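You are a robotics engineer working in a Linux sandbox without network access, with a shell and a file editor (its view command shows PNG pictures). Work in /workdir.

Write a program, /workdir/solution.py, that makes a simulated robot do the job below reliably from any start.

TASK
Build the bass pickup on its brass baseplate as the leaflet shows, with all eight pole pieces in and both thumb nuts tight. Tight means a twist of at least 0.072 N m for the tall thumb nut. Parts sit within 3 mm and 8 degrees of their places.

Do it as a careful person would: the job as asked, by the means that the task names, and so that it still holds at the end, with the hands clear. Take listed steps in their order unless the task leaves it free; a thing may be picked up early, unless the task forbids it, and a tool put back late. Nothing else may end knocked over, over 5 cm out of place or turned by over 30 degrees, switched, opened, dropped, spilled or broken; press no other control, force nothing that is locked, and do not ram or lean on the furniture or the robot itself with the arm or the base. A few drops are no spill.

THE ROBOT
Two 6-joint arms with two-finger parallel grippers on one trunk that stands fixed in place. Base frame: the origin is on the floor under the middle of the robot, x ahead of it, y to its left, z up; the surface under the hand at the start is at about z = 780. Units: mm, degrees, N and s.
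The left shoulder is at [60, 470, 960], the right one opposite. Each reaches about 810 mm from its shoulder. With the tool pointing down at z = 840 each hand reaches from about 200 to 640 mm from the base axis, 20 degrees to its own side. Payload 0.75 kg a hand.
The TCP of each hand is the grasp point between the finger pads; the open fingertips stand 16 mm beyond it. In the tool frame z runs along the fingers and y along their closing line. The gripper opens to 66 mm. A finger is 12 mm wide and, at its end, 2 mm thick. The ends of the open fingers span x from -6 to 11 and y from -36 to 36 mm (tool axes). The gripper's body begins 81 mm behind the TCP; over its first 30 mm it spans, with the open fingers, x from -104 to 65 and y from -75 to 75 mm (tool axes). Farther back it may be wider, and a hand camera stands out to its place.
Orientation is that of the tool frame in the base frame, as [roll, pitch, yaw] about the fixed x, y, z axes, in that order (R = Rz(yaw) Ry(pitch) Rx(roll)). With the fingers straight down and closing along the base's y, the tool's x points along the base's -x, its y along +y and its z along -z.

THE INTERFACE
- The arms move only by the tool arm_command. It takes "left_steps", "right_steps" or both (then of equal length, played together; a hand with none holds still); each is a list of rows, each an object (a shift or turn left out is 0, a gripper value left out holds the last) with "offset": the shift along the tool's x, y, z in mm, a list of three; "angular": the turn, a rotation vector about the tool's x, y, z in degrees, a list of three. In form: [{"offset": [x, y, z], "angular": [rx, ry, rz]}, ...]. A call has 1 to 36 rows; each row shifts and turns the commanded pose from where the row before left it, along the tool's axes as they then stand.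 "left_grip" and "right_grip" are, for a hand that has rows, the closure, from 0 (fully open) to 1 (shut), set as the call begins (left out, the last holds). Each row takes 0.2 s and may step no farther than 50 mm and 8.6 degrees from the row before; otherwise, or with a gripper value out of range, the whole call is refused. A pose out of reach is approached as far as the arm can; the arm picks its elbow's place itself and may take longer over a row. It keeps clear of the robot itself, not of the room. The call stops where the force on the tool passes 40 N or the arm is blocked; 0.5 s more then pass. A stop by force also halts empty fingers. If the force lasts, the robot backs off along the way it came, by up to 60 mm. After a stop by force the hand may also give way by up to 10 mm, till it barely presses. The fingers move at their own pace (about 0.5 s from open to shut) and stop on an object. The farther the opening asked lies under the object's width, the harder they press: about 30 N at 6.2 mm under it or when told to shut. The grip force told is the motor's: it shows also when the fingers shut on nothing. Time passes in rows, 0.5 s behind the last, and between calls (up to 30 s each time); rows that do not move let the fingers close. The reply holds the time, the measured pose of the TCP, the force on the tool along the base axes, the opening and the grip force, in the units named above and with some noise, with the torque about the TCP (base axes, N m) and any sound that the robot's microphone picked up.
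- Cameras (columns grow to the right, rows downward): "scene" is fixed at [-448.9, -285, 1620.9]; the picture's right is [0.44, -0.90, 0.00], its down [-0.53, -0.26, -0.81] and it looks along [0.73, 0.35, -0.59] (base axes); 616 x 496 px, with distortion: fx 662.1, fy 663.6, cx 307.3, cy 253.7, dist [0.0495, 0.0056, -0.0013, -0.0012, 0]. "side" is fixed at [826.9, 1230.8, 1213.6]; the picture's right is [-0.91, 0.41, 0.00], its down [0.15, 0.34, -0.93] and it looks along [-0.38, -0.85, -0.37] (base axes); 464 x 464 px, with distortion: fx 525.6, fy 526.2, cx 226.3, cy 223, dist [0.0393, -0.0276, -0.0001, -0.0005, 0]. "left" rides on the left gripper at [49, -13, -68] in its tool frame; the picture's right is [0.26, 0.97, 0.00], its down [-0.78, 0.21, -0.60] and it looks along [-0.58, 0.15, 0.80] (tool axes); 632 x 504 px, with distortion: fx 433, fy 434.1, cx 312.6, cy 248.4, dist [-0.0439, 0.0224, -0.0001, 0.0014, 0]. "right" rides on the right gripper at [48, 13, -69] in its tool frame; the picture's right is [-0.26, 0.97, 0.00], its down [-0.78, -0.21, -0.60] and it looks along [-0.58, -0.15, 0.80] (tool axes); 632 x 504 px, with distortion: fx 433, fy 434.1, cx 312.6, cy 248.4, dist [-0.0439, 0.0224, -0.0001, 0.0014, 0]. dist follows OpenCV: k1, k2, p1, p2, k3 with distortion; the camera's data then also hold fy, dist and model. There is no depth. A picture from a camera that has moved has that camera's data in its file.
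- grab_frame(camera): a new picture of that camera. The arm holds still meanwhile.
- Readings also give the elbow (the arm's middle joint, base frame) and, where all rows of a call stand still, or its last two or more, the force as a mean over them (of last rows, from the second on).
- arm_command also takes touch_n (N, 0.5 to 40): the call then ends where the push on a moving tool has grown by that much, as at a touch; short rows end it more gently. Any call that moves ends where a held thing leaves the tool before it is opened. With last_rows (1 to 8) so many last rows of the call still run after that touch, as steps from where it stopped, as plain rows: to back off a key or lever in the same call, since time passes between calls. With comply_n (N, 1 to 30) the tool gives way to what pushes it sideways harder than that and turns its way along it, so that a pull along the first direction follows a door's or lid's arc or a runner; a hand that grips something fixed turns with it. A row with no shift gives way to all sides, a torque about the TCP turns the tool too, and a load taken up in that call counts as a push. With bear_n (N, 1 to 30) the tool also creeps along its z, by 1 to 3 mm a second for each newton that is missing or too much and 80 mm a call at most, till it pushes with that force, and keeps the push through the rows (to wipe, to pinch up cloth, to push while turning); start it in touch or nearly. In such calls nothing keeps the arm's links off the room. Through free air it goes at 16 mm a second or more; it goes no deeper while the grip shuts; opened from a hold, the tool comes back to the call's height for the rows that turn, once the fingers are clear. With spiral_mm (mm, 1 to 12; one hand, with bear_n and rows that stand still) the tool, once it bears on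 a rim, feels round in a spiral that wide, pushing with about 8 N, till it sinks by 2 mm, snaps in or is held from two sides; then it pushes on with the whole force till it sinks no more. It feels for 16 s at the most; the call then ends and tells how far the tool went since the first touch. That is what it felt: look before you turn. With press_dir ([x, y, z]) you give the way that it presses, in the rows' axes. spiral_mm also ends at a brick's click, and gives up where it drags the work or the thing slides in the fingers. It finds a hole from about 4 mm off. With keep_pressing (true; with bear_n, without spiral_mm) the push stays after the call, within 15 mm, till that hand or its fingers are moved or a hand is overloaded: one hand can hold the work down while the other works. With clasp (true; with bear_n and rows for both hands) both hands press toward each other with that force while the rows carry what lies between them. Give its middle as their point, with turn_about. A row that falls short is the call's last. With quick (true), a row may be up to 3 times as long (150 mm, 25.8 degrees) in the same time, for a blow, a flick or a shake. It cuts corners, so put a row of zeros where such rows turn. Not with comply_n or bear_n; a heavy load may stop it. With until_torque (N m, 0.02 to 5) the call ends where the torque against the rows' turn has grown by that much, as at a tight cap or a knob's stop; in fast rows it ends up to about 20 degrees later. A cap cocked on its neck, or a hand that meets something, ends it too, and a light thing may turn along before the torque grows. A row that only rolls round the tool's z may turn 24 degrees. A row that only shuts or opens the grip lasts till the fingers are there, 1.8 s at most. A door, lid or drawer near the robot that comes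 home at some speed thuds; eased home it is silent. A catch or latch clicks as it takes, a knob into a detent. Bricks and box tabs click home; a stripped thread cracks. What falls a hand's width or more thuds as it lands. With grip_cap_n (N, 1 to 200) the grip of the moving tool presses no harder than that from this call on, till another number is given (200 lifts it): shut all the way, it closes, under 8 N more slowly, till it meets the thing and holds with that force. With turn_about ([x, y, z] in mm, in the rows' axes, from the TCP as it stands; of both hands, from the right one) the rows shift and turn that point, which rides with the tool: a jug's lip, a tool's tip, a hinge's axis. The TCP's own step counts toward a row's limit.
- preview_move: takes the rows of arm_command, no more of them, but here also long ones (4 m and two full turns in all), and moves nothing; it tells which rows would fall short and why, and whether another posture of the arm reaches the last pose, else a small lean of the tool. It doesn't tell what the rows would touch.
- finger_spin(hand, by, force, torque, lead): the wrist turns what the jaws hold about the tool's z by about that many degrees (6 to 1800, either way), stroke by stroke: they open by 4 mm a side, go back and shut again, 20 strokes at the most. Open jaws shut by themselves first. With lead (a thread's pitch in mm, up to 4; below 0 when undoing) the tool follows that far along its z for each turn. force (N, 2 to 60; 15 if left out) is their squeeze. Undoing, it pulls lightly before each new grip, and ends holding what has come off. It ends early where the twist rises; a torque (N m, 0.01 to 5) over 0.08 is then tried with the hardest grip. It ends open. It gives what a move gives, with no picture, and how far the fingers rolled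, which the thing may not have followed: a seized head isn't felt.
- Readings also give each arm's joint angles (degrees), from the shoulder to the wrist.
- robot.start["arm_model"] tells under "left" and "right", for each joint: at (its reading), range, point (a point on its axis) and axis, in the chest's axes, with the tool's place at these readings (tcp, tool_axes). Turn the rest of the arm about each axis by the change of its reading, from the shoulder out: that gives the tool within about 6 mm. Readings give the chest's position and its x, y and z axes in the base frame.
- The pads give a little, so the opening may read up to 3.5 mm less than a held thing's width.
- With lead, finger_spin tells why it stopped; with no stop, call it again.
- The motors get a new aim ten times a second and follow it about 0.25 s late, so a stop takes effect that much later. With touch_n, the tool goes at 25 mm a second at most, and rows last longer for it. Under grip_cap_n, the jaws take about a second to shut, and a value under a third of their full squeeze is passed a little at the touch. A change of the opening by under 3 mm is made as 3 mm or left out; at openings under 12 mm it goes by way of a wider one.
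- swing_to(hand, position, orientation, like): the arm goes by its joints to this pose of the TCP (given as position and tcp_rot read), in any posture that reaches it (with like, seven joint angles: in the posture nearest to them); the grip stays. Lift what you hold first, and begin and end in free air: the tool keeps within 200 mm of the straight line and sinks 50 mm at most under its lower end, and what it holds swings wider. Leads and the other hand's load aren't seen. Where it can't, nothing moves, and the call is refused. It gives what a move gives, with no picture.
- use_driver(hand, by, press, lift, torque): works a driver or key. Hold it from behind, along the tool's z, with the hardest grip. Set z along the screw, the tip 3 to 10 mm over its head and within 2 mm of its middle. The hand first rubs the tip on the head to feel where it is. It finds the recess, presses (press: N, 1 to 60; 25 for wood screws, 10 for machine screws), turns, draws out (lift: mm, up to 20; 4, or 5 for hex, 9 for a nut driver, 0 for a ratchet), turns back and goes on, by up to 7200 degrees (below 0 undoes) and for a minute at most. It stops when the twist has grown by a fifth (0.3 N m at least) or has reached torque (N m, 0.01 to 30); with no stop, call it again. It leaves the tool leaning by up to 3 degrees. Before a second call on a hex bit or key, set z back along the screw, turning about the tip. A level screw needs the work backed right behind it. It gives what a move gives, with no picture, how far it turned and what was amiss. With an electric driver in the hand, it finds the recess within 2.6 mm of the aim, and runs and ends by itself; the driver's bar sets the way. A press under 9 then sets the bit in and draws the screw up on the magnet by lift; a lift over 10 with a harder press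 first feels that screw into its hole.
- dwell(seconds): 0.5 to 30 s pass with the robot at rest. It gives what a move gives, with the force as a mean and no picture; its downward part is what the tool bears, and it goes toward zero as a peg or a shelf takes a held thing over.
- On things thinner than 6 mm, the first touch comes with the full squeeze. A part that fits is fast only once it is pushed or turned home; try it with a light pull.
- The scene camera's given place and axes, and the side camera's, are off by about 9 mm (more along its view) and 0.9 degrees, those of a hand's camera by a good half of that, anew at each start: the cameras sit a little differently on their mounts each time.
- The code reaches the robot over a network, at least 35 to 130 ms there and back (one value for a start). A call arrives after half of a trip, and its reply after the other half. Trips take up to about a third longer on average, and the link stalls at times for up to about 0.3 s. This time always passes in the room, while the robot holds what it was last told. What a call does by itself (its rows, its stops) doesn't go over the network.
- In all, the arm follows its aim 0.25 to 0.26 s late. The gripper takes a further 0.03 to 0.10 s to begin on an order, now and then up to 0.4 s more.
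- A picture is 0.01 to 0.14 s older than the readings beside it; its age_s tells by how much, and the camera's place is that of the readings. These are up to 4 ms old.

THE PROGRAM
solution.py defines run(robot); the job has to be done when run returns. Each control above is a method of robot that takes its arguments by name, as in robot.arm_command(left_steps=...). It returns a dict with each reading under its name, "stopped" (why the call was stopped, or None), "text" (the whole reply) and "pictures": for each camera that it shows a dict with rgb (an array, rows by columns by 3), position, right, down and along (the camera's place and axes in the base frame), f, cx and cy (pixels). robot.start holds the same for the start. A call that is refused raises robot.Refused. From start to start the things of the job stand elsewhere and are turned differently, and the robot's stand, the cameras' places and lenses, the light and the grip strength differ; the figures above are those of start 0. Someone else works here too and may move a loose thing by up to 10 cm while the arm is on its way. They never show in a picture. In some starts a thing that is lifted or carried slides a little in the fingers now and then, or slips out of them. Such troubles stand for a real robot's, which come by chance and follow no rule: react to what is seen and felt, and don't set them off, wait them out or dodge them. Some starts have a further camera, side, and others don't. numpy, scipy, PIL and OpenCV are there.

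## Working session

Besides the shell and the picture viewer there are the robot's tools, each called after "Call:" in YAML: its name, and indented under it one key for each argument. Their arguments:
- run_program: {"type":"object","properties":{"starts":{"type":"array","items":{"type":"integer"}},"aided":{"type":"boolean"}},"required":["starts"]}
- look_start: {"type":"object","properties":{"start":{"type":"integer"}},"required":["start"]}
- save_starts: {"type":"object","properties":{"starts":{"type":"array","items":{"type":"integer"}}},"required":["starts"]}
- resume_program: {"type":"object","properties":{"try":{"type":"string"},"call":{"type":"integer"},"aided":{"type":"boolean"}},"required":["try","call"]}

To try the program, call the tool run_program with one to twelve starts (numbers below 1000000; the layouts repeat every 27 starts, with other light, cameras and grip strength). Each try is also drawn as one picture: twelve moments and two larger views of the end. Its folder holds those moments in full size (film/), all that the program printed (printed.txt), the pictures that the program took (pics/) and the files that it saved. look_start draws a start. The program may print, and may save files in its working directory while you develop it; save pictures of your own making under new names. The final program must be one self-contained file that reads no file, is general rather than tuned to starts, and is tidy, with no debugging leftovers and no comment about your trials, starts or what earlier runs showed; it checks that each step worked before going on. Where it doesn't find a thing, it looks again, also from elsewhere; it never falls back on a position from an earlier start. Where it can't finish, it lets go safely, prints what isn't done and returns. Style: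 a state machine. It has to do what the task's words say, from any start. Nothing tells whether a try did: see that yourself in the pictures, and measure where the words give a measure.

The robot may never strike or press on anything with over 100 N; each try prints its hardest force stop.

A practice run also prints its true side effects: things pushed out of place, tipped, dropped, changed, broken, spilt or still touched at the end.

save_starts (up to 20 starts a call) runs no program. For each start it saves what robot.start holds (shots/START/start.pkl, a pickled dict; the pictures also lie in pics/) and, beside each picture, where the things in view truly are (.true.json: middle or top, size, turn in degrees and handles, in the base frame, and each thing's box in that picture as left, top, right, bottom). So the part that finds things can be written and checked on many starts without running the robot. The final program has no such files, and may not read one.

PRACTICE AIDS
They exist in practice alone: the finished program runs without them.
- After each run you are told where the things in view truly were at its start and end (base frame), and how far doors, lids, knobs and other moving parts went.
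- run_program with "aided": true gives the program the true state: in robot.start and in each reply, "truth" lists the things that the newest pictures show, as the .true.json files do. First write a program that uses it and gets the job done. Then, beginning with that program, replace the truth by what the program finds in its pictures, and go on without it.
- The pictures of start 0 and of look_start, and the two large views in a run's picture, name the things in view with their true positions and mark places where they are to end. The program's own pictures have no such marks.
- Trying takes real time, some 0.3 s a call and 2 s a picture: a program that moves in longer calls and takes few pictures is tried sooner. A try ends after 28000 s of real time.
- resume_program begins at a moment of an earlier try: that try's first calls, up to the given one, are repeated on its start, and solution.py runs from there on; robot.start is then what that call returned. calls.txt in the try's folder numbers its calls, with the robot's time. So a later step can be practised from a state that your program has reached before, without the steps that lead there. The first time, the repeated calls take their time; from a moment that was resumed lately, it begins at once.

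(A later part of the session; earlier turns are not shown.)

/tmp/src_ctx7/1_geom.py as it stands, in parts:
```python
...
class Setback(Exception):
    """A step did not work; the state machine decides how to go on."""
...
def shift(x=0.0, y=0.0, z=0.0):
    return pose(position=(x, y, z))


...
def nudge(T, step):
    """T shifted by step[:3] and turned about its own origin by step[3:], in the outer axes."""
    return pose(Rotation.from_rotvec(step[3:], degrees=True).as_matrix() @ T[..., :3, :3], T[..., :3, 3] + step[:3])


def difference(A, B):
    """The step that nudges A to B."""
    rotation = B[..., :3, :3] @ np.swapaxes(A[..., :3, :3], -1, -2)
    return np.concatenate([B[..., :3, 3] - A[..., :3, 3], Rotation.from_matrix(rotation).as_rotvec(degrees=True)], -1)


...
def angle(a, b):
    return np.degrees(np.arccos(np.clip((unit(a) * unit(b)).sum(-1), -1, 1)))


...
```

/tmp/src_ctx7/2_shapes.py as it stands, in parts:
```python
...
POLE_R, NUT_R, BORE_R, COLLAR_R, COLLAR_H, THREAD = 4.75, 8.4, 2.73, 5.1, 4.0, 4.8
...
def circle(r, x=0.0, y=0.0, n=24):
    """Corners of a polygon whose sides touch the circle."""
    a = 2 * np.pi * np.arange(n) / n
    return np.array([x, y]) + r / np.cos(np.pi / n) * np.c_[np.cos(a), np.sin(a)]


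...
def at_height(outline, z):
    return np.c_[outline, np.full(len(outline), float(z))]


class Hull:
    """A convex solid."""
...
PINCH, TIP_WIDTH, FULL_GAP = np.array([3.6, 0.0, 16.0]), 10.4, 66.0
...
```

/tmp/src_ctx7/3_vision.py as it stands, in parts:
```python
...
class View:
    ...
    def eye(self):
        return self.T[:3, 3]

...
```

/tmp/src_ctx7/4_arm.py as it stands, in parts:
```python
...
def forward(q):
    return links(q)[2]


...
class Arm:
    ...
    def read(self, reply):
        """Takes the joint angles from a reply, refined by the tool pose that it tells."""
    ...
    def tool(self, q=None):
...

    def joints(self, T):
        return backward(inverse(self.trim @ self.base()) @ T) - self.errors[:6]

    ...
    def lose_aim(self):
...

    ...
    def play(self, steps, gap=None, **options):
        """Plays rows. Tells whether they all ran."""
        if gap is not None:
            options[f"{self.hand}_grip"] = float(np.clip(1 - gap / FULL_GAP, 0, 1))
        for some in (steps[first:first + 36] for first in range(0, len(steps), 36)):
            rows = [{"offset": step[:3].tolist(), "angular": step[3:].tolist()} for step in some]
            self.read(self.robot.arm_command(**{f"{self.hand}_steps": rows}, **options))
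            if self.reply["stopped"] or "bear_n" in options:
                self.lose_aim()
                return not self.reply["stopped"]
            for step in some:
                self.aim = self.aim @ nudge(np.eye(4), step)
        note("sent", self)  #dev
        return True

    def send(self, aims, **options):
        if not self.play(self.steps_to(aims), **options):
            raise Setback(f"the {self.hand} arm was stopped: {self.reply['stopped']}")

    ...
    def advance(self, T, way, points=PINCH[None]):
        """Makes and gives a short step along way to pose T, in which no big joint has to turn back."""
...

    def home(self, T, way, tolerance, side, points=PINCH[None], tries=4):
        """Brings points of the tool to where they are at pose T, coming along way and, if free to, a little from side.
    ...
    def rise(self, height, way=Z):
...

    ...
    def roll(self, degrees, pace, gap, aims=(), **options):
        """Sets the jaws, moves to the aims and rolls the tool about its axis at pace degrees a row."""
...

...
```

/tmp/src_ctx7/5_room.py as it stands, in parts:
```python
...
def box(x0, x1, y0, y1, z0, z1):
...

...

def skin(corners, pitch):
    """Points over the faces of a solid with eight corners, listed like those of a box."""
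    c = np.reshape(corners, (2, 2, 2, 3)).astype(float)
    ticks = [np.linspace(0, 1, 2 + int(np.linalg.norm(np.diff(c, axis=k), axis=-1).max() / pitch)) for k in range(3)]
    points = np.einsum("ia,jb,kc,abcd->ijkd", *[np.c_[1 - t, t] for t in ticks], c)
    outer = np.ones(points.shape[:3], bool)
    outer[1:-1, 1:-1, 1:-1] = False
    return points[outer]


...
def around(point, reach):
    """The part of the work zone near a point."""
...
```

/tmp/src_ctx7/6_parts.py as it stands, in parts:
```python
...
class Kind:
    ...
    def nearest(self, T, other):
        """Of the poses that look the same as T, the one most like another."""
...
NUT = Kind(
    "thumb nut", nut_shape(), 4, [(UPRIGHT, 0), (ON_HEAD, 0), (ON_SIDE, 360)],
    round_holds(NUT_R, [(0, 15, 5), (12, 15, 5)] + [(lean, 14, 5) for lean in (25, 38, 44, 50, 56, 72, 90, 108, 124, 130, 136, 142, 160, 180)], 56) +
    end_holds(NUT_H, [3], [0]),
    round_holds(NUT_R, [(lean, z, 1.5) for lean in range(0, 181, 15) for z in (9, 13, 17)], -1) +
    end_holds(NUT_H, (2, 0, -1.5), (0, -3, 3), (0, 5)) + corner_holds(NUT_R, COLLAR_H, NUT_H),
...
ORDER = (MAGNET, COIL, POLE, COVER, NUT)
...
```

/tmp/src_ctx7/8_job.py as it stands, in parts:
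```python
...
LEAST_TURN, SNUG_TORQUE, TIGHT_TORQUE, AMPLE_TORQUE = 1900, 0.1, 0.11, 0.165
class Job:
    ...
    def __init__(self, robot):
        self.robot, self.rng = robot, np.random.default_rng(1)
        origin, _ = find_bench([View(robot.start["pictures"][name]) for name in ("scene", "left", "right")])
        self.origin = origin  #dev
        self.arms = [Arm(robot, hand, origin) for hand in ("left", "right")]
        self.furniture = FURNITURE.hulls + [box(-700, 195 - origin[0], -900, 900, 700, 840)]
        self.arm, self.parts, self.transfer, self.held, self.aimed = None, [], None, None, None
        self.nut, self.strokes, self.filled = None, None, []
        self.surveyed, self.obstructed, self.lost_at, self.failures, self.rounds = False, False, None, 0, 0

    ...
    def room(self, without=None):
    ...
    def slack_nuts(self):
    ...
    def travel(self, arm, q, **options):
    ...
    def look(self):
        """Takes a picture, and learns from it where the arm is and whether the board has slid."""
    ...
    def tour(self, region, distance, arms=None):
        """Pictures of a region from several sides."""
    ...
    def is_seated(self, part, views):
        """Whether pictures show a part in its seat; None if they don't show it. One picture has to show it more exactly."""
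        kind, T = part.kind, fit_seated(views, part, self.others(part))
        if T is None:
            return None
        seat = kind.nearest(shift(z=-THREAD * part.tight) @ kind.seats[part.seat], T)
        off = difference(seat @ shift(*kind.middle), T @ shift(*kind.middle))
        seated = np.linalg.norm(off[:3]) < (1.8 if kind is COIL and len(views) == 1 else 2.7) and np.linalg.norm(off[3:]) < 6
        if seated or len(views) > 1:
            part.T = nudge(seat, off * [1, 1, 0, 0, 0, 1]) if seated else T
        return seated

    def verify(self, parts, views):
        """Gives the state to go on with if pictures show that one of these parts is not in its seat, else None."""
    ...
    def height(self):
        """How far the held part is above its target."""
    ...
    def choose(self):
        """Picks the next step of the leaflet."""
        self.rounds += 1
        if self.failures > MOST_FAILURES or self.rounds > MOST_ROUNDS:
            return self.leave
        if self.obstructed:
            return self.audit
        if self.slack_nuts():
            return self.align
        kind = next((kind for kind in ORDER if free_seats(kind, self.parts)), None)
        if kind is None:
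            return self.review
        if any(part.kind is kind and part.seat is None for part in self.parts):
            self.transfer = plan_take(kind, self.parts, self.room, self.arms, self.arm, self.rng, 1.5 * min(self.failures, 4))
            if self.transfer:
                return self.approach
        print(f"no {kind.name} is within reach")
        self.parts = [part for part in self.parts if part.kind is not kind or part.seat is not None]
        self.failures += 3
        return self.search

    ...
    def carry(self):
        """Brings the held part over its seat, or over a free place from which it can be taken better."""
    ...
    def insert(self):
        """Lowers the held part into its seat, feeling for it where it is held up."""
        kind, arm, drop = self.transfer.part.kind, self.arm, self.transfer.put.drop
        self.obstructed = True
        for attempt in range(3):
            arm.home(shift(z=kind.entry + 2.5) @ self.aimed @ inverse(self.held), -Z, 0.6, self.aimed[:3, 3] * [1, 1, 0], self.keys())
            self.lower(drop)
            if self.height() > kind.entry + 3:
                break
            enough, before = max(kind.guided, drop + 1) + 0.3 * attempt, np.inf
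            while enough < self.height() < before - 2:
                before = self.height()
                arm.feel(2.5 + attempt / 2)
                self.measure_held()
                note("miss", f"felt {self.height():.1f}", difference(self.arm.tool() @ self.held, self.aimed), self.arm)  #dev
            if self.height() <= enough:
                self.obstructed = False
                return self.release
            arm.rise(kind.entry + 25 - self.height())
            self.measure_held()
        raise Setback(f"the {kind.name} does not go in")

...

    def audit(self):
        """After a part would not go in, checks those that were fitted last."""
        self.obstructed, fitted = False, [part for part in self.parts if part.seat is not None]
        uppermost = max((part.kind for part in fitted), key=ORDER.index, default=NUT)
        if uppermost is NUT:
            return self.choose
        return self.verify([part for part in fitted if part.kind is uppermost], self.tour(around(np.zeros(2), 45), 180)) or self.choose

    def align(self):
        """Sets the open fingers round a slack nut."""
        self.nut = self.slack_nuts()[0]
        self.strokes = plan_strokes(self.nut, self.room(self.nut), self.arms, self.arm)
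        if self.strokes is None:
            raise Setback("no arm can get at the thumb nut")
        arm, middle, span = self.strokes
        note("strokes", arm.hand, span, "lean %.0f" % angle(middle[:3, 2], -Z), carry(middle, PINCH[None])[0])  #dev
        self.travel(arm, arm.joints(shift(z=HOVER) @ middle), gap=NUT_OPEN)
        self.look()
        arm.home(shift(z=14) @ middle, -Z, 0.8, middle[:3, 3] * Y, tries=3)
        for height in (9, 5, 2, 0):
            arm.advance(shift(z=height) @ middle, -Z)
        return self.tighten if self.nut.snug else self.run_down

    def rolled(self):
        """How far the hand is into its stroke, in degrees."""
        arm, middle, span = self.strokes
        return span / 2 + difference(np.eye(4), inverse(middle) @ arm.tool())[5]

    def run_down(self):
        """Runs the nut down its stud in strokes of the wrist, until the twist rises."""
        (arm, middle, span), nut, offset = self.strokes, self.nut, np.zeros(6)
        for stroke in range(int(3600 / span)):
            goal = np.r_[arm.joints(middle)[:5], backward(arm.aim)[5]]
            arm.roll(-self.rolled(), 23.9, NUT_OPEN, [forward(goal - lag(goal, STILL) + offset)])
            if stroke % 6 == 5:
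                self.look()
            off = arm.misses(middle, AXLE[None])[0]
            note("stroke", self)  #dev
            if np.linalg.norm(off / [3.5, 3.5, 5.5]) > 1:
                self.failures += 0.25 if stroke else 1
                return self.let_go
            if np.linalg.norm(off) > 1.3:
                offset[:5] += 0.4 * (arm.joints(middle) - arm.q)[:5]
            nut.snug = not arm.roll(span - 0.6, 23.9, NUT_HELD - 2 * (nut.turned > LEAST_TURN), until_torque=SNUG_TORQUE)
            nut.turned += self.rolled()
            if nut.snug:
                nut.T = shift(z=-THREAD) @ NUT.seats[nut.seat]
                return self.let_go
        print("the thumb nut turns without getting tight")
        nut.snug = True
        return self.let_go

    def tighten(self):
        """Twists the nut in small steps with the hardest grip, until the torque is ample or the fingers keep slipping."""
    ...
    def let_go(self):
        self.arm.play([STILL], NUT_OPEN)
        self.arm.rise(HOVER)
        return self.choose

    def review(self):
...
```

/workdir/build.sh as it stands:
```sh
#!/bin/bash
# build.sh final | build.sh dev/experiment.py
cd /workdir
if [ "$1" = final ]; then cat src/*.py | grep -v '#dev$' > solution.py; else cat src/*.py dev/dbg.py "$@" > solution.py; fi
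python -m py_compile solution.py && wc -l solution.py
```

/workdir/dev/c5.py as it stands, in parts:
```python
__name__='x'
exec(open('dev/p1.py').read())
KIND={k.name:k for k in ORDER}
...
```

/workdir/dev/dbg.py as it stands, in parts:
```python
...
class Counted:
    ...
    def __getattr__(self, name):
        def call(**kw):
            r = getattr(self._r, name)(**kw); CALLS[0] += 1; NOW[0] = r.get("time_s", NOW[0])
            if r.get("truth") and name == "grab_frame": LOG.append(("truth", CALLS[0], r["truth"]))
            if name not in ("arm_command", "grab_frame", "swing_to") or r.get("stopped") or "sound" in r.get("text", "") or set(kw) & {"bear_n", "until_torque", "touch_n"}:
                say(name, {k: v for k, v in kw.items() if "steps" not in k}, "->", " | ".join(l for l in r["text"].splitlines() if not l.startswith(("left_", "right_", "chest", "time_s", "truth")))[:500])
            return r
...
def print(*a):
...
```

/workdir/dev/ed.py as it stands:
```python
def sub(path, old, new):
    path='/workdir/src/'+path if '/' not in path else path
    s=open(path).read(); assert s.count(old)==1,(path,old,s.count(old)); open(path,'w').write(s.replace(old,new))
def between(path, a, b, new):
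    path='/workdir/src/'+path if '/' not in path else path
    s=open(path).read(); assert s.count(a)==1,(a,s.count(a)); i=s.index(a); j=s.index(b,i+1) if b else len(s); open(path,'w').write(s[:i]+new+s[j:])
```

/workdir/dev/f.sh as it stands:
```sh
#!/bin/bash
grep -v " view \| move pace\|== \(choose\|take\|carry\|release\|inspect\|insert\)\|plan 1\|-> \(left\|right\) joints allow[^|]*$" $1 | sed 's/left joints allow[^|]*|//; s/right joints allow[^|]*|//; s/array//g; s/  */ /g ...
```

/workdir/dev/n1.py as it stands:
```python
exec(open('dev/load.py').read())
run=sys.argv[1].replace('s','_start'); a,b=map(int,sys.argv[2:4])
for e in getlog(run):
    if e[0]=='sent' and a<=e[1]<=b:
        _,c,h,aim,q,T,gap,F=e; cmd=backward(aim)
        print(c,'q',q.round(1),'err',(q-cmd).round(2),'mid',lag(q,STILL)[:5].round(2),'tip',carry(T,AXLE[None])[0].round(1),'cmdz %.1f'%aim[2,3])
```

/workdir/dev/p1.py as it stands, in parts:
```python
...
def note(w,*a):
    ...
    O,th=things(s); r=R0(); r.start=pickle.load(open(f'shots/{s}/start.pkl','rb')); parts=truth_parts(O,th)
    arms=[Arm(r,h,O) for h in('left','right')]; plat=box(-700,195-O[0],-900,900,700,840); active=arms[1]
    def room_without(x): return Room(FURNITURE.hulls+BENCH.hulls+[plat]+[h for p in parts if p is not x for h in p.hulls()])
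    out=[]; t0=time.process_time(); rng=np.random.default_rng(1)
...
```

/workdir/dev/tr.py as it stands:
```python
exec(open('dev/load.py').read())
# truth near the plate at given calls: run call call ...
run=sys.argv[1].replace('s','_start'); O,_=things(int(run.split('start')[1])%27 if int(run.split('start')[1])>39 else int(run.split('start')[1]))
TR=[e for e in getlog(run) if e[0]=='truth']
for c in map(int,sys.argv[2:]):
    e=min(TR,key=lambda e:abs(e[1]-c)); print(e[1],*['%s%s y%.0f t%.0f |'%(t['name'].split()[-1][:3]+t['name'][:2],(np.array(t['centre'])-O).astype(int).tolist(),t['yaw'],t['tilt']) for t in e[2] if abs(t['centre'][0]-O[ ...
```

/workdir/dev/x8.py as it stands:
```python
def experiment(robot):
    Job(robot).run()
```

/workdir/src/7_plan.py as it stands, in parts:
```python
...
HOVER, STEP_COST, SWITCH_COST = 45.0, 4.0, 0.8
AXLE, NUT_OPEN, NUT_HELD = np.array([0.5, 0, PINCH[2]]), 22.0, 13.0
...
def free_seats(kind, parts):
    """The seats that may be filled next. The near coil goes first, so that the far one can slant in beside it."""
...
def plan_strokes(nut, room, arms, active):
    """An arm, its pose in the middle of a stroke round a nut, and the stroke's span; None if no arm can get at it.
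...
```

```bash
cd /workdir && export OPENBLAS_NUM_THREADS=1; grep -n "def find_bench" -A22 src/*.py | grep -n "return\|origin"; grep -n "class Part" -A28 src/6_parts.py; cat > /tmp/e2.py <<'E'
exec(open('dev/ed.py').read())
sub('5_room.py','''def skin(corners, pitch):''','''def robot_body(origin):
    """The platform that the arms stand on, and their turrets."""
    turrets = [Hull(np.vstack([at_height(circle(95, 60, y, 12), z) for z in (840, 1000)]) - origin) for y in (-470, 470)]
    return [box(-700, 195 - origin[0], -900, 900, 700, 840)] + turrets


def skin(corners, pitch):''')
sub('8_job.py','FURNITURE.hulls + [box(-700, 195 - origin[0], -900, 900, 700, 840)]','FURNITURE.hulls + robot_body(origin)')
sub('4_arm.py','''            if self.reply["stopped"] or "bear_n" in options:
                self.lose_aim()
                return not self.reply["stopped"]
            for step in some:
                self.aim = self.aim @ nudge(np.eye(4), step)
''','''            for step in some:
                self.aim = self.aim @ nudge(np.eye(4), step)
            short = any("out of reach" in name for name in self.reply) or np.linalg.norm((self.aim - forward(self.q))[:3, 3]) > 40
            if self.reply["stopped"] or short or "bear_n" in options:
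                self.lose_aim()
                return not (self.reply["stopped"] or short)
''')
sub('4_arm.py','''was stopped: {self.reply['stopped']}")''','''was stopped: {self.reply['stopped'] or 'it fell short'}")''')
sub('8_job.py','''        seat = kind.nearest(shift(z=-THREAD * part.tight) @ kind.seats[part.seat], T)
        off = difference(seat @ shift(*kind.middle), T @ shift(*kind.middle))
''','''        seat = kind.nearest(shift(z=-THREAD * (part.turned > 0)) @ kind.seats[part.seat], T)
        off = difference(seat @ shift(*kind.middle), T @ shift(*kind.middle))
        off[2] *= part.tight or not part.turned
''')
sub('8_job.py','''        if self.slack_nuts():
            return self.align
        kind = next((kind for kind in ORDER if free_seats(kind, self.parts)), None)
        if kind is None:
            return self.review
''','''        if not all(nut.snug for nut in self.slack_nuts()):
            return self.align
        kind = next((kind for kind in ORDER if free_seats(kind, self.parts)), None)
        if kind is None:
            return self.align if self.slack_nuts() else self.review
''')
between('8_job.py','    def audit(self):','    def rolled(self):','''    def audit(self):
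        """After a part would not go in or a nut would not bite, checks the parts that were fitted last."""
        self.in_doubt, fitted = False, [part for part in self.parts if part.seat is not None]
        if not fitted:
            return self.choose
        uppermost = max((part.kind for part in fitted), key=ORDER.index)
        views = self.tour(around(np.zeros(2), 70 if uppermost is NUT else 45), 180)
        return self.verify([part for part in fitted if part.kind is uppermost], views) or self.choose

    def align(self):
        """Sets the open fingers round a slack nut."""
        self.nut = min(self.slack_nuts(), key=lambda nut: (nut.snug, nut is not self.nut))
        self.strokes = plan_strokes(self.nut, self.room(self.nut), self.arms, self.arm)
        if self.strokes is None:
            raise Setback("no arm can get at the thumb nut")
        arm, middle, span = self.strokes
        note("strokes", arm.hand, span, "lean %.0f" % angle(middle[:3, 2], -Z), carry(middle, PINCH[None])[0])  #dev
        self.travel(arm, arm.joints(middle @ shift(z=-HOVER)), gap=NUT_OPEN)
        self.look()
        arm.home(middle @ shift(z=-14), middle[:3, 2], 0.8, middle[:3, 3] * Y, tries=3)
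        for back in (9, 5, 2, 0):
            arm.advance(middle @ shift(z=-back), middle[:3, 2])
        return self.tighten if self.nut.snug else self.run_down

''')
sub('8_job.py','''            nut.snug = not arm.roll(span - 0.6, 23.9, NUT_HELD - 2 * (nut.turned > LEAST_TURN), until_torque=SNUG_TORQUE)
            nut.turned += self.rolled()
            if nut.snug:
                nut.T = shift(z=-THREAD) @ NUT.seats[nut.seat]
                return self.let_go
        print("the thumb nut turns without getting tight")
        nut.snug = True
        return self.let_go
''','''            nut.snug = not arm.roll(span - 0.6, 23.9, NUT_HELD - 2 * (nut.turned > LEAST_TURN), until_torque=SNUG_TORQUE)
            if arm.gap < NUT_HELD + 1:
                break
            nut.turned, nut.T[2, 3] = nut.turned + self.rolled(), NUT.seats[nut.seat][2, 3] - THREAD
            if nut.snug:
                return self.let_go
        print("the thumb nut does not bite")
        nut.snug, self.in_doubt, self.failures = nut.turned > 2 * LEAST_TURN, True, self.failures + 1
        return self.let_go
''')
sub('8_job.py','''        self.arm.rise(HOVER)
        return self.choose
''','''        self.arm.rise(HOVER, -self.arm.tool()[:3, 2])
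        return self.choose
''')
s=open('src/8_job.py').read().replace('self.obstructed','self.in_doubt'); open('src/8_job.py','w').write(s)
sub('dev/p1.py',"plat=box(-700,195-O[0],-900,900,700,840)","plat=robot_body(O*[1,1,0])")
sub('dev/p1.py',"+[plat]+","+plat+")
sub('dev/dbg.py','''or "sound" in r.get("text", "")''','''or "sound" in r.get("text", "") or "out of reach" in r.get("text", "")''')
E
python /tmp/e2.py; timeout 500 python -u dev/p1.py 7 0 4 5 20 12 | cut -c1-300
```

```text
17:src/3_vision.py-215-            return cv2.matchTemplate(a, b, cv2.TM_CCORR)
149:class Part:
150-    """A part, its pose, its seat once it is fitted, how often it was set down and, for a nut, how far it is screwed on."""
151-
152-    def __init__(self, kind, T, seat=None):
153-        self.kind, self.T, self.seat, self.moves = kind, T, seat, 0
154-        self.turned, self.snug, self.tight = 0.0, False, False
155-
156-    @property
157-    def centre(self):
158-        return self.kind.centre(self.T)
159-
160-    def distance(self, point):
161-        return min(hull.distance(carry(inverse(self.T), point[None])[0]) for hull in self.kind.shape.hulls)
162-
163-    def hulls(self):
164-        """Its solids on the bench, a little larger while it is loose."""
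165-        return [Hull(carry(self.T, hull.corners), 1.5 * (self.seat is None)) for hull in self.kind.shape.hulls]
166-
167-
168-def occluders(parts):
169-    return [(FURNITURE, np.eye(4))] + [(part.kind.shape, part.T) for part in parts]
170-
171-
172-def fit_part(views, kind, T, parts, reaches, shifts=None, turns=None):
173-    """Fits a part. Unless told otherwise it is free to slide and turn, and to rise and tilt only if it may be propped up."""
174-    centre = kind.centre(T)
175-    if shifts is None:
176-        brink = not kind.round and inside(BOARD, centre, kind.radius / 4) and not inside(BOARD, centre, -kind.radius / 8)
177-        level = np.abs(T[2, :3]).max() > np.cos(np.radians(2.5)) and not brink
7 85s mL0/0 mL0/0 cL*14/14!(w23 tip8 at[-18.   0.   8.]) S:l/l0/s78/z16 S:l/l0/s36/z10 S:l/l0/s108/z16 S:l/l0/s36/z10
0 101s mL0/0 mL0/0 (route (0.08, np.float64(0.0), 0, 21) 0.3s) pR~12/12 VR*24/24(w52 tip0 at[ 0.  0. 18.]) tL~0/0 S:l/l0/s108/z16 S:l/l0/s36/z10 S:l/l0/s84/z16 S:l/l0/s36/z10
4 100s mL0/0 mL0/0 cL*12/29(w24 tip16 at[-33.  -0.   6.]) tL~0/0 S:l/l0/s78/z16 S:l/l0/s36/z10 S:l/l0/s108/z16 S:l/l0/s36/z10
5 93s mL0/0 mL0/0 tR~38/52 S:l/l0/s108/z16 S:l/l0/s36/z10 S:l/l0/s78/z16 S:l/l0/s36/z10
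```

```bash
cd /workdir && export OPENBLAS_NUM_THREADS=1; cat > /tmp/e3.py <<'E'
exec(open('dev/ed.py').read())
sub('8_job.py','''            nut.turned, nut.T[2, 3] = nut.turned + self.rolled(), NUT.seats[nut.seat][2, 3] - THREAD
''','''            nut.turned, nut.T = nut.turned + self.rolled(), shift(z=-THREAD) @ NUT.seats[nut.seat]
''')
E
python /tmp/e3.py; sed -n '/^def find_bench/,/^def [a-z]/p' src/3_vision.py | tail -22; dev/f.sh runs/019_start9/log.txt 170 | awk '/approach pickup cover|approach cover/{p=1} p' | grep -v "route" | head -60
```

```text
    pattern = np.where(inside(BOARD, plane) & ~inside(FRAME, plane) & ~inside(BLOCK, plane), -1, 1).astype(np.float32)
    used = (plane[..., 0] < 115).astype(np.float32)
    corner = np.array([240, -340]) - reach
    x, y = np.meshgrid(np.arange(corner[0], 800, cell), np.arange(corner[1], 760, cell), indexing="ij")
    points, total = np.stack([x, y, np.full(x.shape, BOARD_Z)], -1), 0
    for view in views:
        pixels = view.project(points).astype(np.float32)
        colour = cv2.remap(cv2.GaussianBlur(view.image, (0, 0), 1), pixels[..., 0], pixels[..., 1], cv2.INTER_LINEAR)
        valid = (view.within(pixels) & (view.depth(points) > 50) & (colour.max(-1) > 60)).astype(np.float32)
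        value = np.clip(warm(colour), -0.15, 0.25) * valid

        def summed(a, b):
            return cv2.matchTemplate(a, b, cv2.TM_CCORR)

        n = summed(valid, used) + 1
        mean_value, mean_pattern = summed(value, used) / n, summed(valid, pattern * used) / n
        joint = summed(value, pattern * used) / n - mean_value * mean_pattern
        variances = np.maximum(summed(value ** 2, used) / n - mean_value ** 2, 1e-3) * np.maximum(1 - mean_pattern ** 2, 0.3)
        total = total + cv2.GaussianBlur(np.maximum(joint, 0) ** 2 / variances * np.sqrt(n / used.sum()), (0, 0), 2)
    best = np.unravel_index(total.argmax(), total.shape)
    return np.r_[corner + reach + cell * np.array(best), 0.0], total[best]

[498] 699s == approach cover [ 80.52 -280.38 798.91] right seat 0 lean 22 open 52.0/64.0 cpu 116
[500] 703s seen cover [ 80.52 -280.38 798.91] [ 0.75 -0.09 -0.42] 1 deg 0.80/195
[504] 708s home [-0.83 -0.25 -0.26] [-0.1 -0.15 0.05] lead [0.09 0.04 0.04] off 0.91
[508] 711s take [ 1.27 -1.07 2.51 -0.11 -0.18 -0.07] F[-5.8 -1.6 2.4] gap 65.5 g 0.1
[511] 714s held cover [ 0.49 -0.11 -0.2 0.43 0.25 -0.02] 0.69/185 F[ 0.1 0.6 -7. ] gap 50.2 g 32.7
[511] 714s put seat 0 [ 0. 0. 795.] up [0. 0. 1.] lean 16 open 63.2 drop 0.0
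[513] 719s held cover [ 0.15 0.04 -0.22 -0.06 0.14 -0.08] 0.70/185 F[2.4 2.1 4. ] gap 50.2 g 32.8
[517] 724s home [0.73 2.06 2.06] [ 0.44 -0.27 -0.04] lead [-0.19 0.2 0. ] off 2.20
[521] 729s home [-0.24 -0.01 -2.05] [-0.03 0. -0.35] lead [-0.19 0.2 0. ] off 0.62
[522] 730s down 17.5 [ -1.83 -0.67 -17.47 -0.32 0.35 -0.21] F[4.1 3.1 7.8] gap 50.2 g 33.0
[523] 731s PRINT setback in insert: the cover does not go in
[523] 731s == recover
[525] 732s held cover [ 0.5 0.04 0. -0.15 2.45 0.12] 0.63/186 F[ 1.9 2. -4.7] gap 50.2 g 32.4
[525] 732s put seat None [-75. 10. 792.] up [0. 0. 1.] lean 19 open 63.2 drop 0.0
[527] 736s held cover [ 0.21 0.02 -0.3 -0.29 0.33 -0.07] 0.70/185 F[-1.7 -1.4 2.6] gap 50.2 g 32.7
[527] 736s == set_down
[531] 742s home [-0.25 0.11 1.58] [ 0.03 0.03 -0.02] lead [-0.2 0.09 0. ] off 0.27
[532] 742s down 1.1 [ 0.39 -0.39 -1.15 0.01 0.2 -0.16] F[0.2 0.1 4. ] gap 50.2 g 33.1
[533] 743s down 1.0 [ 0.29 -0.58 -1.04 -0.08 0.23 -0.26] F[0.4 0.3 5.5] gap 50.2 g 32.8
[534] 744s down 1.0 [ 0.03 -0.81 -0.97 -0.15 0.33 -0.38] F[3.9 2.3 8.7] gap 50.2 g 33.3
[535] 745s down 1.0 [-0.07 -0.74 -1. -0.22 0.3 -0.38] F[ 1.7 0.2 10.4] gap 50.2 g 32.6
[539] 748s seen cover [-75. 10. 803.75] [0.4 1.59 0.23] 0 deg 0.72/205
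[539] 748s == audit
[546] 769s seated pole piece 7 [ 0.23 0.03 0.72 0.17 -0.44 0. ] 0.80/150 first 0.80 truth (([ 9., 28., 812.]), 25.0, 0)
[546] 769s seated pole piece 1 [-0.39 0.09 0.63 -0.03 -0.27 -0. ] 0.76/140 first 0.76 truth (([ 9., -10., 812.]), -81.0, 0)
[546] 769s seated pole piece 5 [ 0.71 0.04 0.65 0.15 -0.27 0. ] 0.75/150 first 0.75 truth (([ 9., -10., 812.]), -81.0, 0)
[546] 769s seated pole piece 4 [-0.54 -0.42 0.89 0.2 -0.42 -0. ] 0.74/150 first 0.74 truth (([ 10., -29., 812.]), 164.0, 0)
[546] 769s seated pole piece 3 [-1.26 0.12 0.56 0.03 -0.21 -0. ] 0.71/150 first 0.71 truth (([ 9., 28., 812.]), 25.0, 0)
[546] 769s seated pole piece 6 [-0.61 -0.45 0.74 0.49 -0.4 -0. ] 0.79/150 first 0.79 truth (([ 9., 9., 812.]), -75.0, 0)
[546] 769s seated pole piece 2 [-0.98 -0.65 0.61 0.52 -0.17 -0. ] 0.72/150 first 0.72 truth (([ 9., 9., 812.]), -75.0, 0)
[546] 769s seated pole piece 0 [ 0.26 0.12 0.7 0.15 -0.34 -0. ] 0.79/150 first 0.79 truth (([ 10., -29., 812.]), 164.0, 0)
[546] 769s == approach cover [-74.6 11.59 803.98] left seat 0 lean 24 open 52.0/64.0 cpu 128
[548] 778s seen cover [-74.6 11.59 803.98] [-0.41 -0.78 0.17] 0 deg 0.75/221
[552] 783s home [-0.54 0.9 -0.44] [ 0.19 0.21 -0.04] lead [ 0. -0. 0.] off 1.13
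[556] 786s take [-0.66 0.71 -0.4 0.1 0.21 0.11] F[-7.7 9.3 1.8] gap 65.7 g 0.1
[559] 790s held cover [ 0.06 0.08 -0.45 -0.08 -0.57 -0.05] 0.59/201 F[ 0.3 0.2 -4.9] gap 50.6 g 33.1
[559] 790s put seat 0 [ 0. 0. 795.] up [0. 0. 1.] lean 25 open 63.6 drop 0.0
[561] 793s held cover [-0.08 -0.03 0.08 -0.05 -0.07 -0.11] 0.53/201 F[-12.8 12.9 -1.5] gap 50.6 g 32.3
[565] 798s home [-0.23 1.63 -3.65] [ 0.54 0.45 -0.02] lead [0.19 0.2 0. ] off 1.65
[569] 802s home [-1.19 0.1 -2.44] [0.72 0.31 0.13] lead [0.19 0.2 0. ] off 1.34
[573] 806s home [-0.76 -0.03 0.38] [ 0.01 0.04 -0.01] lead [0.19 0.2 0. ] off 0.77
[574] 807s down 9.9 [ 0.21 0.13 -9.94 0.18 0.14 0.02] F[ 5.7 -6.3 2.6] gap 50.6 g 33.2
[575] 808s down 5.1 [ 0.02 0.01 -5.09 0.16 0.16 0.05] F[-0.6 0.8 2.3] gap 50.6 g 32.9
[576] 809s down 2.7 [ 0.18 0.12 -2.69 0.12 0.09 -0.01] F[ 1.1 -1.5 3.3] gap 50.6 g 33.4
[577] 809s down 0.3 [ 0.05 -0.1 -0.29 0.12 0.01 -0.05] F[-7.8 6.8 4.6] gap 50.6 g 33.3
[580] 812s seated cover 0 [-0.32 0.6 0.3 0.35 -0.28 0.02] 0.71/184 first 0.71 truth (([ 20., 0., 807.]), 90.0, 0)
[580] 812s plan 2 12.8
[580] 812s == approach thumb nut [ -85.52 -105.99 800.97] left seat None lean 40 open 22.0/34.0 cpu 133
[582] 821s seen thumb nut [ -85.52 -105.99 800.97] [ 0.6 -0.67 0.02] 1 deg 0.73/102
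[586] 826s home [-0.38 1.3 -1.72] [0.25 0.36 0.19] lead [-0.23 -0.13 0. ] off 2.14
[590] 830s home [1.11 0.57 1.68] [-0.15 0.24 -0.01] lead [-0.23 -0.13 0. ] off 1.67
[594] 833s take [ 1.24 0.41 0.29 -0.05 0.34 0.02] F[-6.9 12.6 2.1] gap 33.7 g 0.1
[597] 836s held thumb nut [-0.32 0.37 -0.08 -0.04 0.01 0.18] 0.71/55 F[ 0.7 -1.6 -6.1] gap 21.8 g 33.4
[597] 836s put seat None [-68.41 103.81 800.98] up [0. 1. 0.] lean 0 open 34.8 drop 0.0
[599] 840s held thumb nut [ 0.03 -0.2 -0.61 0.31 -0.01 -0.62] 0.92/52 F[ 9.2 -10.7 -3.2] gap 21.8 g 33.4
[599] 840s == set_down
[603] 844s home [1.07 0.15 0.27] [-0.14 0.2 0.23] lead [-0.21 -0.11 0. ] off 1.08
[604] 845s down 2.4 [ 0.59 0.41 -2.44 -0.11 0.26 0.27] F[0.4 0.7 3. ] gap 21.8 g 33.2
[605] 846s down 0.8 [ 0.64 0.53 -0.88 -0.11 0.25 0.27] F[-0.5 0.1 2.4] gap 21.8 g 33.2
[606] 847s down 0.6 [ 0.61 0.48 -0.62 -0.13 0.24 0.26] F[-4.7 6.4 4.4] gap 21.8 g 33.0
```

```bash
cd /workdir && export OPENBLAS_NUM_THREADS=1; sed -n 1,148p src/6_parts.py; python dev/n1.py 019s9 513 524; python dev/tr.py 019s9 513 525 546
```

```text
# ---------------------------------------------------------------- parts and where they lie

UPRIGHT, ON_SIDE, ON_HEAD = np.eye(3), turn(X, 90), turn(X, 180)


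def hold(rotation, point, width, cost, fits=False):
    """A way to hold a part: the tool's pose in the part's frame, with the fingertips at a point."""
    return pose(rotation @ DOWN, point - rotation @ DOWN @ PINCH), width, cost, fits


class Holds:
    """A table of holds. Those that fit are firm and exact enough to put the part in its seat."""

    def __init__(self, holds):
        self.poses, self.widths, self.costs, self.fits = map(np.array, zip(*holds))


def flat_holds(width, lowest, offsets, cost=0.0, leans=(0, 8, 16, 24, 32)):
    """Holds across two flat faces, the fingers reaching down to a height, upright or leaning along the faces."""
    return [hold(turn(Y, lean), np.array([offset, 0, lowest + TIP_WIDTH / 2 * abs(np.sin(np.radians(lean)))]), width,
                 cost + (lean / 30) ** 2 + abs(offset) / 25, True)
            for lean in sorted({*leans, *np.negative(leans)}) for offset in offsets]


def skew_holds(width, height, offsets, rest=UPRIGHT):
    """Holds across a flat part with the hand tipped sideways, so that one finger catches only its upper edge."""
    middle, holds = Z * height / 2, []
    width, height = np.abs(rest @ [0, width, height])[1:]
    for tip in range(-32, 33, 8):
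        sin, cos, depth = np.sin(np.radians(abs(tip))), np.cos(np.radians(tip)), 3.5 + 2 * (tip == 0)
        low = max(height - (width * sin + depth) / cos, 0) - height / 2
        near, far = width / 2 * cos + height / 2 * sin, -width / 2 * cos + low * sin
        point = turn(X, tip) @ [0, np.sign(tip) * (near + far) / 2, height / 2 * cos - width / 2 * sin - depth]
        holds += [hold(rest.T @ turn(X, tip) @ turn(Y, lean), middle + rest.T @ (point + offset * X), near - far,
                       (tip / 16) ** 2 + (lean / 30) ** 2 + abs(offset) / 25 + 3 * (rest is ON_SIDE))
                  for lean in range(-48, 49, 12) for offset in offsets]
    return holds


def hole_holds():
    """Holds along a coil: one finger on its end, a corner of the other in the pole hole just past its middle."""
    holds = []
    for lean in (-40, -32, 32, 40):
        R = turn(Z, 90) @ turn(Y, lean)
        holds += [hold(R, np.array([x, 0, COIL_H - 3.3]) - np.sign(lean) * TIP_WIDTH / 2 * R[:, 0], 50.5, 8) for x in (-20.75, 20.75)]
    return holds


def round_holds(radius, grips, steepest):
    """Holds across a turned part at (angle to its axis, height, depth past the axis)."""
    return [hold(turn(Y, sign * lean), np.array([-sign * (past - min(TIP_WIDTH / 2 * abs(np.cos(np.radians(lean))), max(past, 0))), 0, z]),
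                 2 * radius, 0.6 * min(lean / 50, 1) + 0.4 * max(3 - past, 0), lean <= steepest)
            for lean, z, past in grips for sign in ((1, -1) if lean % 180 else (1,))]


def end_holds(height, pasts, asides, spins=(0,)):
    """Holds of a turned part by its two ends."""
    return [hold(turn(Z, spin) @ ON_SIDE @ turn(Z, flip), turn(Z, spin) @ [aside, past, height / 2], height,
                 1.5 + 0.4 * (3 - past) + 0.2 * abs(aside)) for flip in (0, 180) for past in pasts for aside in asides for spin in spins]


def corner_holds(radius, low, high):
    """Holds of a turned part from rim to rim, askew to its axis."""
    rotations = [(turn(X, skew) @ turn(Y, lean), np.radians(abs(skew))) for skew in (-60, -45, -25, 25, 45, 60) for lean in range(0, 360, 15)]
    return [hold(R, Z * (low + high) / 2 - 1.5 * R[:, 2], 2 * radius * np.cos(skew) + (high - low) * np.sin(skew), 5) for R, skew in rotations]


class Kind:
    """A sort of part. Its frame has its origin in the middle of its underside when it is fitted.

    rests are the ways it can lie, each with the span of turns about the vertical that differ;
    props are tilts at which it can lean on the side of the board.
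    Makeshift holds serve only to bring it out of a tight spot. It first meets the work at entry
    above its seat, may be let go at up to drop above it, and is surely guided from below guided.
    """

    def __init__(self, name, shape, pitch, rests, holds, makeshifts, seats, entry, drop, guided, span=0.0, props=()):
        self.name, self.shape, self.pitch, self.rests, self.props = name, shape, pitch, rests, props
        self.holds, self.makeshifts = Holds(holds), Holds(makeshifts)
        self.seats, self.entry, self.drop, self.guided = [pose(turn(Z, 90), seat) for seat in seats], entry, drop, guided
        self.keys = np.outer([-span, span], X)
        self.middle = Z * shape.corners[:, 2].max() / 2
        self.radius = np.linalg.norm(shape.corners - self.middle, axis=1).max()
        self.round = len(shape.patches) > 0
        self.balls = balls(np.unique(shape.table[:, :3] // 3, axis=0) * 3 + 1.5, 1.5)
        spins = turn(Z, np.arange(0, 360, 10 if self.round else 180))
        spins = np.vstack([spins, ON_HEAD @ spins]) if rests[-1][1] == 180 and self.round else spins
        self.symmetries = pose(spins, self.middle - spins @ self.middle)

    def centre(self, T):
        return carry(T, self.middle[None])[..., 0, :]

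    def nearest(self, T, other):
        """Of the poses that look the same as T, the one most like another."""
        poses = T @ self.symmetries
        T = poses[np.linalg.norm(difference(poses, other)[:, 3:], axis=1).argmin()]
        return pose(aligning(other[:3, 2], T[:3, 2]) @ other[:3, :3], T[:3, 3]) if self.round else T

    def resting(self, rest, states):
        """Poses for states (x, y, turn, height of the ground). From the table, a part that overlaps the board leans on its edge."""
        edges = (self.shape.table[:, :3] - self.middle) @ rest.T
        height = -edges[:, 2].min()
        foot = edges[edges[:, 2] < 0.3 - height]
        R, centres = turn(Z, states[:, 2]), states[:, [0, 1, 3]] + height * Z
        feet = foot[::1 + len(foot) // 60] @ np.swapaxes(R, 1, 2)
        on_board, ways = inside(BOARD, feet + centres[:, None]), at_height(unit(circle(1)), 0)
        leaning = np.flatnonzero((states[:, 3] == TABLE_Z) & on_board.any(1) & ~on_board.all(1))
        reaches = (feet[leaning] @ ways.T).astype(np.float32)
        end, edge = reaches.max(1), np.where(on_board[leaning, :, None], reaches, -99).max(1)
        slope = (BOARD_Z - TABLE_Z) / np.maximum(end - edge, 1)
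        downhill = np.arange(len(leaning)), ((edge + 1e-3 * slope) * slope + 99 * (slope > 0.9)).argmin(1)
        tilts = np.arcsin(np.minimum(slope[downhill], 0.7))
        R[leaning] = Rotation.from_rotvec(np.cross(Z, ways[downhill[1]]) * tilts[:, None]).as_matrix() @ R[leaning]
        centres[leaning, 2] = BOARD_Z + np.minimum(edge[downhill], 1) * np.tan(tilts) + height / np.cos(tilts)
        return pose(R @ rest, centres - R @ rest @ self.middle)


MAGNET = Kind(
    "magnet", magnet_shape(), 4, [(UPRIGHT, 180), (ON_SIDE, 180)], flat_holds(12, 4, (0, -12, 12)),
    skew_holds(12, MAGNET_H, (0, -25, 25)) + skew_holds(12, MAGNET_H, (0, -25, 25), ON_SIDE),
    [(x, 0, PLATE_Z) for x in ROWS], entry=14, drop=0.7, guided=1.4, span=20)
COIL = Kind(
    "coil", coil_shape(), 5, [(UPRIGHT, 180), (ON_SIDE, 180)], flat_holds(22, 6, (0, -15, 15)) + flat_holds(22, 10.3, (0, -15, 15), 0.3),
    skew_holds(22, COIL_H, (0, -18, 18, -33, 33)) + skew_holds(22, COIL_H, (0, -25, 25), ON_SIDE) + hole_holds(),
    [(x, 0, PLATE_Z + MAGNET_H) for x in ROWS], entry=7, drop=4.5, guided=5.5, span=PIN_Y)
POLE = Kind(
    "pole piece", pole_shape(), 3, [(UPRIGHT, 0), (ON_SIDE, 180)],
    round_holds(POLE_R, [(0, 12, 3.5), (10, 12.5, 3.5)] + [(lean, 13, 3.5) for lean in (20, 30, 40, 45, 50, 55)] +
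                [(65, 11, 3.5), (78, 10, 3.5), (90, 10, 3.5), (90, 10, 1.5)], 55) + end_holds(POLE_H, [3], [0]),
    round_holds(POLE_R, [(lean, z, 1.5) for lean in range(0, 91, 5) for z in (5, 7.5, 10, 13, 16) if z > 9 or lean > 45], -1) +
    end_holds(POLE_H, (2, 0, -1.5), (0, -3, 3, -5, 5), (0, 5)) + corner_holds(POLE_R, 0, POLE_H),
    [(x, y, PLATE_Z + MAGNET_H) for x in ROWS for y in HOLES], entry=13, drop=6, guided=9)
COVER = Kind(
    "cover", cover_shape(), 6, [(UPRIGHT, 180)], flat_holds(52, 10, (0, -15, 15)), skew_holds(52, COVER_H, (0, -20, 20, -38, 38)),
    [(0, 0, PLATE_Z)], entry=14, drop=0, guided=2.5, span=STUD_Y)
NUT = Kind(
    "thumb nut", nut_shape(), 4, [(UPRIGHT, 0), (ON_HEAD, 0), (ON_SIDE, 360)],
    round_holds(NUT_R, [(0, 15, 5), (12, 15, 5)] + [(lean, 14, 5) for lean in (25, 38, 44, 50, 56, 72, 90, 108, 124, 130, 136, 142, 160, 180)], 56) +
    end_holds(NUT_H, [3], [0]),
    round_holds(NUT_R, [(lean, z, 1.5) for lean in range(0, 181, 15) for z in (9, 13, 17)], -1) +
    end_holds(NUT_H, (2, 0, -1.5), (0, -3, 3), (0, 5)) + corner_holds(NUT_R, COLLAR_H, NUT_H),
    [(0, y, PLATE_Z + EAR_H + THREAD) for y in (-STUD_Y, STUD_Y)], entry=5.7, drop=1.5, guided=2.8, props=(40, 60, 125))
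ORDER = (MAGNET, COIL, POLE, COVER, NUT)
GROUNDS = [(BLOCK, 799), ((-115, -40, 161, 209), 798), (FRAME, PLATE_Z + 1)]


514 q [ 41.9  54.6  44.7  15.2  70.3 -47.9] err [-0.07  0.09  0.73 -0.47 -0.13  0.17] mid [ 0.    1.48  0.39 -0.18  0.1 ] tip [  0.   1. 828.] cmdz -107.1
515 q [ 41.9  54.9  44.7  15.3  70.  -47.9] err [-0.09  0.16  0.76 -0.49 -0.11  0.25] mid [ 0.    1.48  0.39 -0.18  0.1 ] tip [  0.1   1.  823.9] cmdz -110.3
516 q [ 41.9  55.3  44.8  15.3  69.9 -47.9] err [-0.15  0.39  0.78 -0.43 -0.01  0.17] mid [ 0.    1.48  0.39 -0.18  0.09] tip [ -0.8   0.8 819.5] cmdz -112.0
517 q [ 41.9  55.4  44.7  15.3  69.9 -47.9] err [-0.25  0.48  0.73 -0.43  0.03  0.07] mid [ 0.    1.48  0.39 -0.18  0.09] tip [ -0.8   0.8 818.7] cmdz -112.2
518 q [ 42.   55.2  43.6  15.5  70.7 -47.8] err [ 0.1   0.48  0.21 -0.29 -0.05  0.25] mid [ 0.    1.49  0.39 -0.18  0.1 ] tip [ -0.    3.8 827.1] cmdz -106.9
519 q [ 42.   55.3  44.1  15.5  70.1 -47.9] err [ 0.11  0.59  0.25 -0.35 -0.16  0.27] mid [ 0.    1.49  0.39 -0.18  0.1 ] tip [ -0.3   3.3 823.5] cmdz -109.2
520 q [ 42.   55.3  44.2  15.5  70.  -48.1] err [ 0.09  0.62  0.13 -0.39 -0.09  0.11] mid [ 0.    1.49  0.39 -0.18  0.1 ] tip [ -0.1   3.1 823. ] cmdz -110.0
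521 q [ 42.   55.4  44.2  15.5  70.1 -48.2] err [ 0.04  0.64 -0.31 -0.41  0.36  0.11] mid [ 0.    1.49  0.39 -0.18  0.1 ] tip [  0.1   2.8 822.8] cmdz -112.1
522 q [ 41.9  55.4  44.4  15.5  69.4 -48.3] err [-0.02  0.38 -0.7  -0.48  0.54  0.28] mid [ 0.    1.49  0.39 -0.18  0.1 ] tip [  1.7   3.4 821.8] cmdz -118.1
523 q [ 41.9  55.4  44.4  15.6  69.5 -48.3] err [-0.04  0.64 -0.38 -0.36  0.15  0.05] mid [ 0.    1.49  0.39 -0.18  0.1 ] tip [  1.2   3.  821.4] cmdz -114.2
524 q [ 41.8  53.5  40.8  15.4  75.2 -47.1] err [-0.03  2.33  1.49  0.18 -0.25 -0.32] mid [ 0.    1.48  0.39 -0.19  0.1 ] tip [ -0.3   2.2 859. ] cmdz -48.1
513 magba[-10, 0, 798] y90 t0 | coipi[-11, -1, 808] y90 t0 | magba[13, -1, 798] y90 t0 | coipi[12, -1, 808] y-90 t0 | piepo[12, 27, 812] y-21 t0 | piepo[-10, -29, 812] y164 t0 | piepo[12, -11, 812] y-165 t0 | piepo[-11, 27, 812] y26 t0 | piepo[-10, -10, 812] y-81 t0 | piepo[-11, 9, 812] y-75 t0 | piepo[12, -30, 812] y170 t0 | piepo[12, 8, 812] y139 t0 | covpi[-2, 3, 856] y91 t1 | baspi[1, -1, 800] y-90 t0 |
525 magba[-10, 0, 798] y90 t0 | coipi[-11, 0, 808] y91 t0 | magba[13, -1, 798] y90 t0 | coipi[12, 0, 808] y-90 t0 | piepo[12, 28, 812] y-21 t0 | piepo[-10, -29, 812] y164 t0 | piepo[12, -10, 812] y-165 t0 | piepo[-11, 28, 812] y25 t0 | piepo[-11, -10, 812] y-81 t0 | piepo[-11, 9, 812] y-75 t0 | piepo[12, -29, 812] y170 t0 | piepo[12, 9, 812] y138 t0 | covpi[0, 0, 861] y90 t3 | baspi[1, -1, 800] y-90 t0 |
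546 magba[-10, 0, 798] y90 t0 | coipi[-11, 0, 808] y91 t0 | magba[13, -1, 798] y90 t0 | coipi[12, 0, 808] y-90 t0 | piepo[12, 28, 812] y-21 t0 | piepo[-10, -29, 812] y164 t0 | piepo[12, -10, 812] y-165 t0 | piepo[-11, 28, 812] y25 t0 | piepo[-11, -10, 812] y-81 t0 | piepo[-11, 9, 812] y-75 t0 | piepo[12, -29, 812] y170 t0 | piepo[12, 9, 812] y138 t0 | baspi[1, -1, 800] y-90 t0 |
```

```bash
cd /workdir && export OPENBLAS_NUM_THREADS=1; cat > /tmp/e4.py <<'E'
exec(open('dev/ed.py').read())
sub('8_job.py','''            if self.height() > kind.entry + 3:
                break
            enough, before = max(kind.guided, drop + 1) + 0.3 * attempt, np.inf
''','''            enough, before = max(kind.guided, drop + 1) + 0.3 * attempt, kind.entry + 5
''')
E
python /tmp/e4.py; sed -n '/def insert/,/def release/p' src/8_job.py; ./build.sh dev/x8.py; python -m pyflakes solution.py 2>/dev/null | head
```

```text
    def insert(self):
        """Lowers the held part into its seat, feeling for it where it is held up."""
        kind, arm, drop = self.transfer.part.kind, self.arm, self.transfer.put.drop
        self.in_doubt = True
        for attempt in range(3):
            arm.home(shift(z=kind.entry + 2.5) @ self.aimed @ inverse(self.held), -Z, 0.6, self.aimed[:3, 3] * [1, 1, 0], self.keys())
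            self.lower(drop)
            enough, before = max(kind.guided, drop + 1) + 0.3 * attempt, kind.entry + 5
            while enough < self.height() < before - 2:
                before = self.height()
                arm.feel(2.5 + attempt / 2)
                self.measure_held()
                note("miss", f"felt {self.height():.1f}", difference(self.arm.tool() @ self.held, self.aimed), self.arm)  #dev
            if self.height() <= enough:
                self.in_doubt = False
                return self.release
            arm.rise(kind.entry + 25 - self.height())
            self.measure_held()
        raise Setback(f"the {kind.name} does not go in")

    def release(self):
2250 solution.py
```

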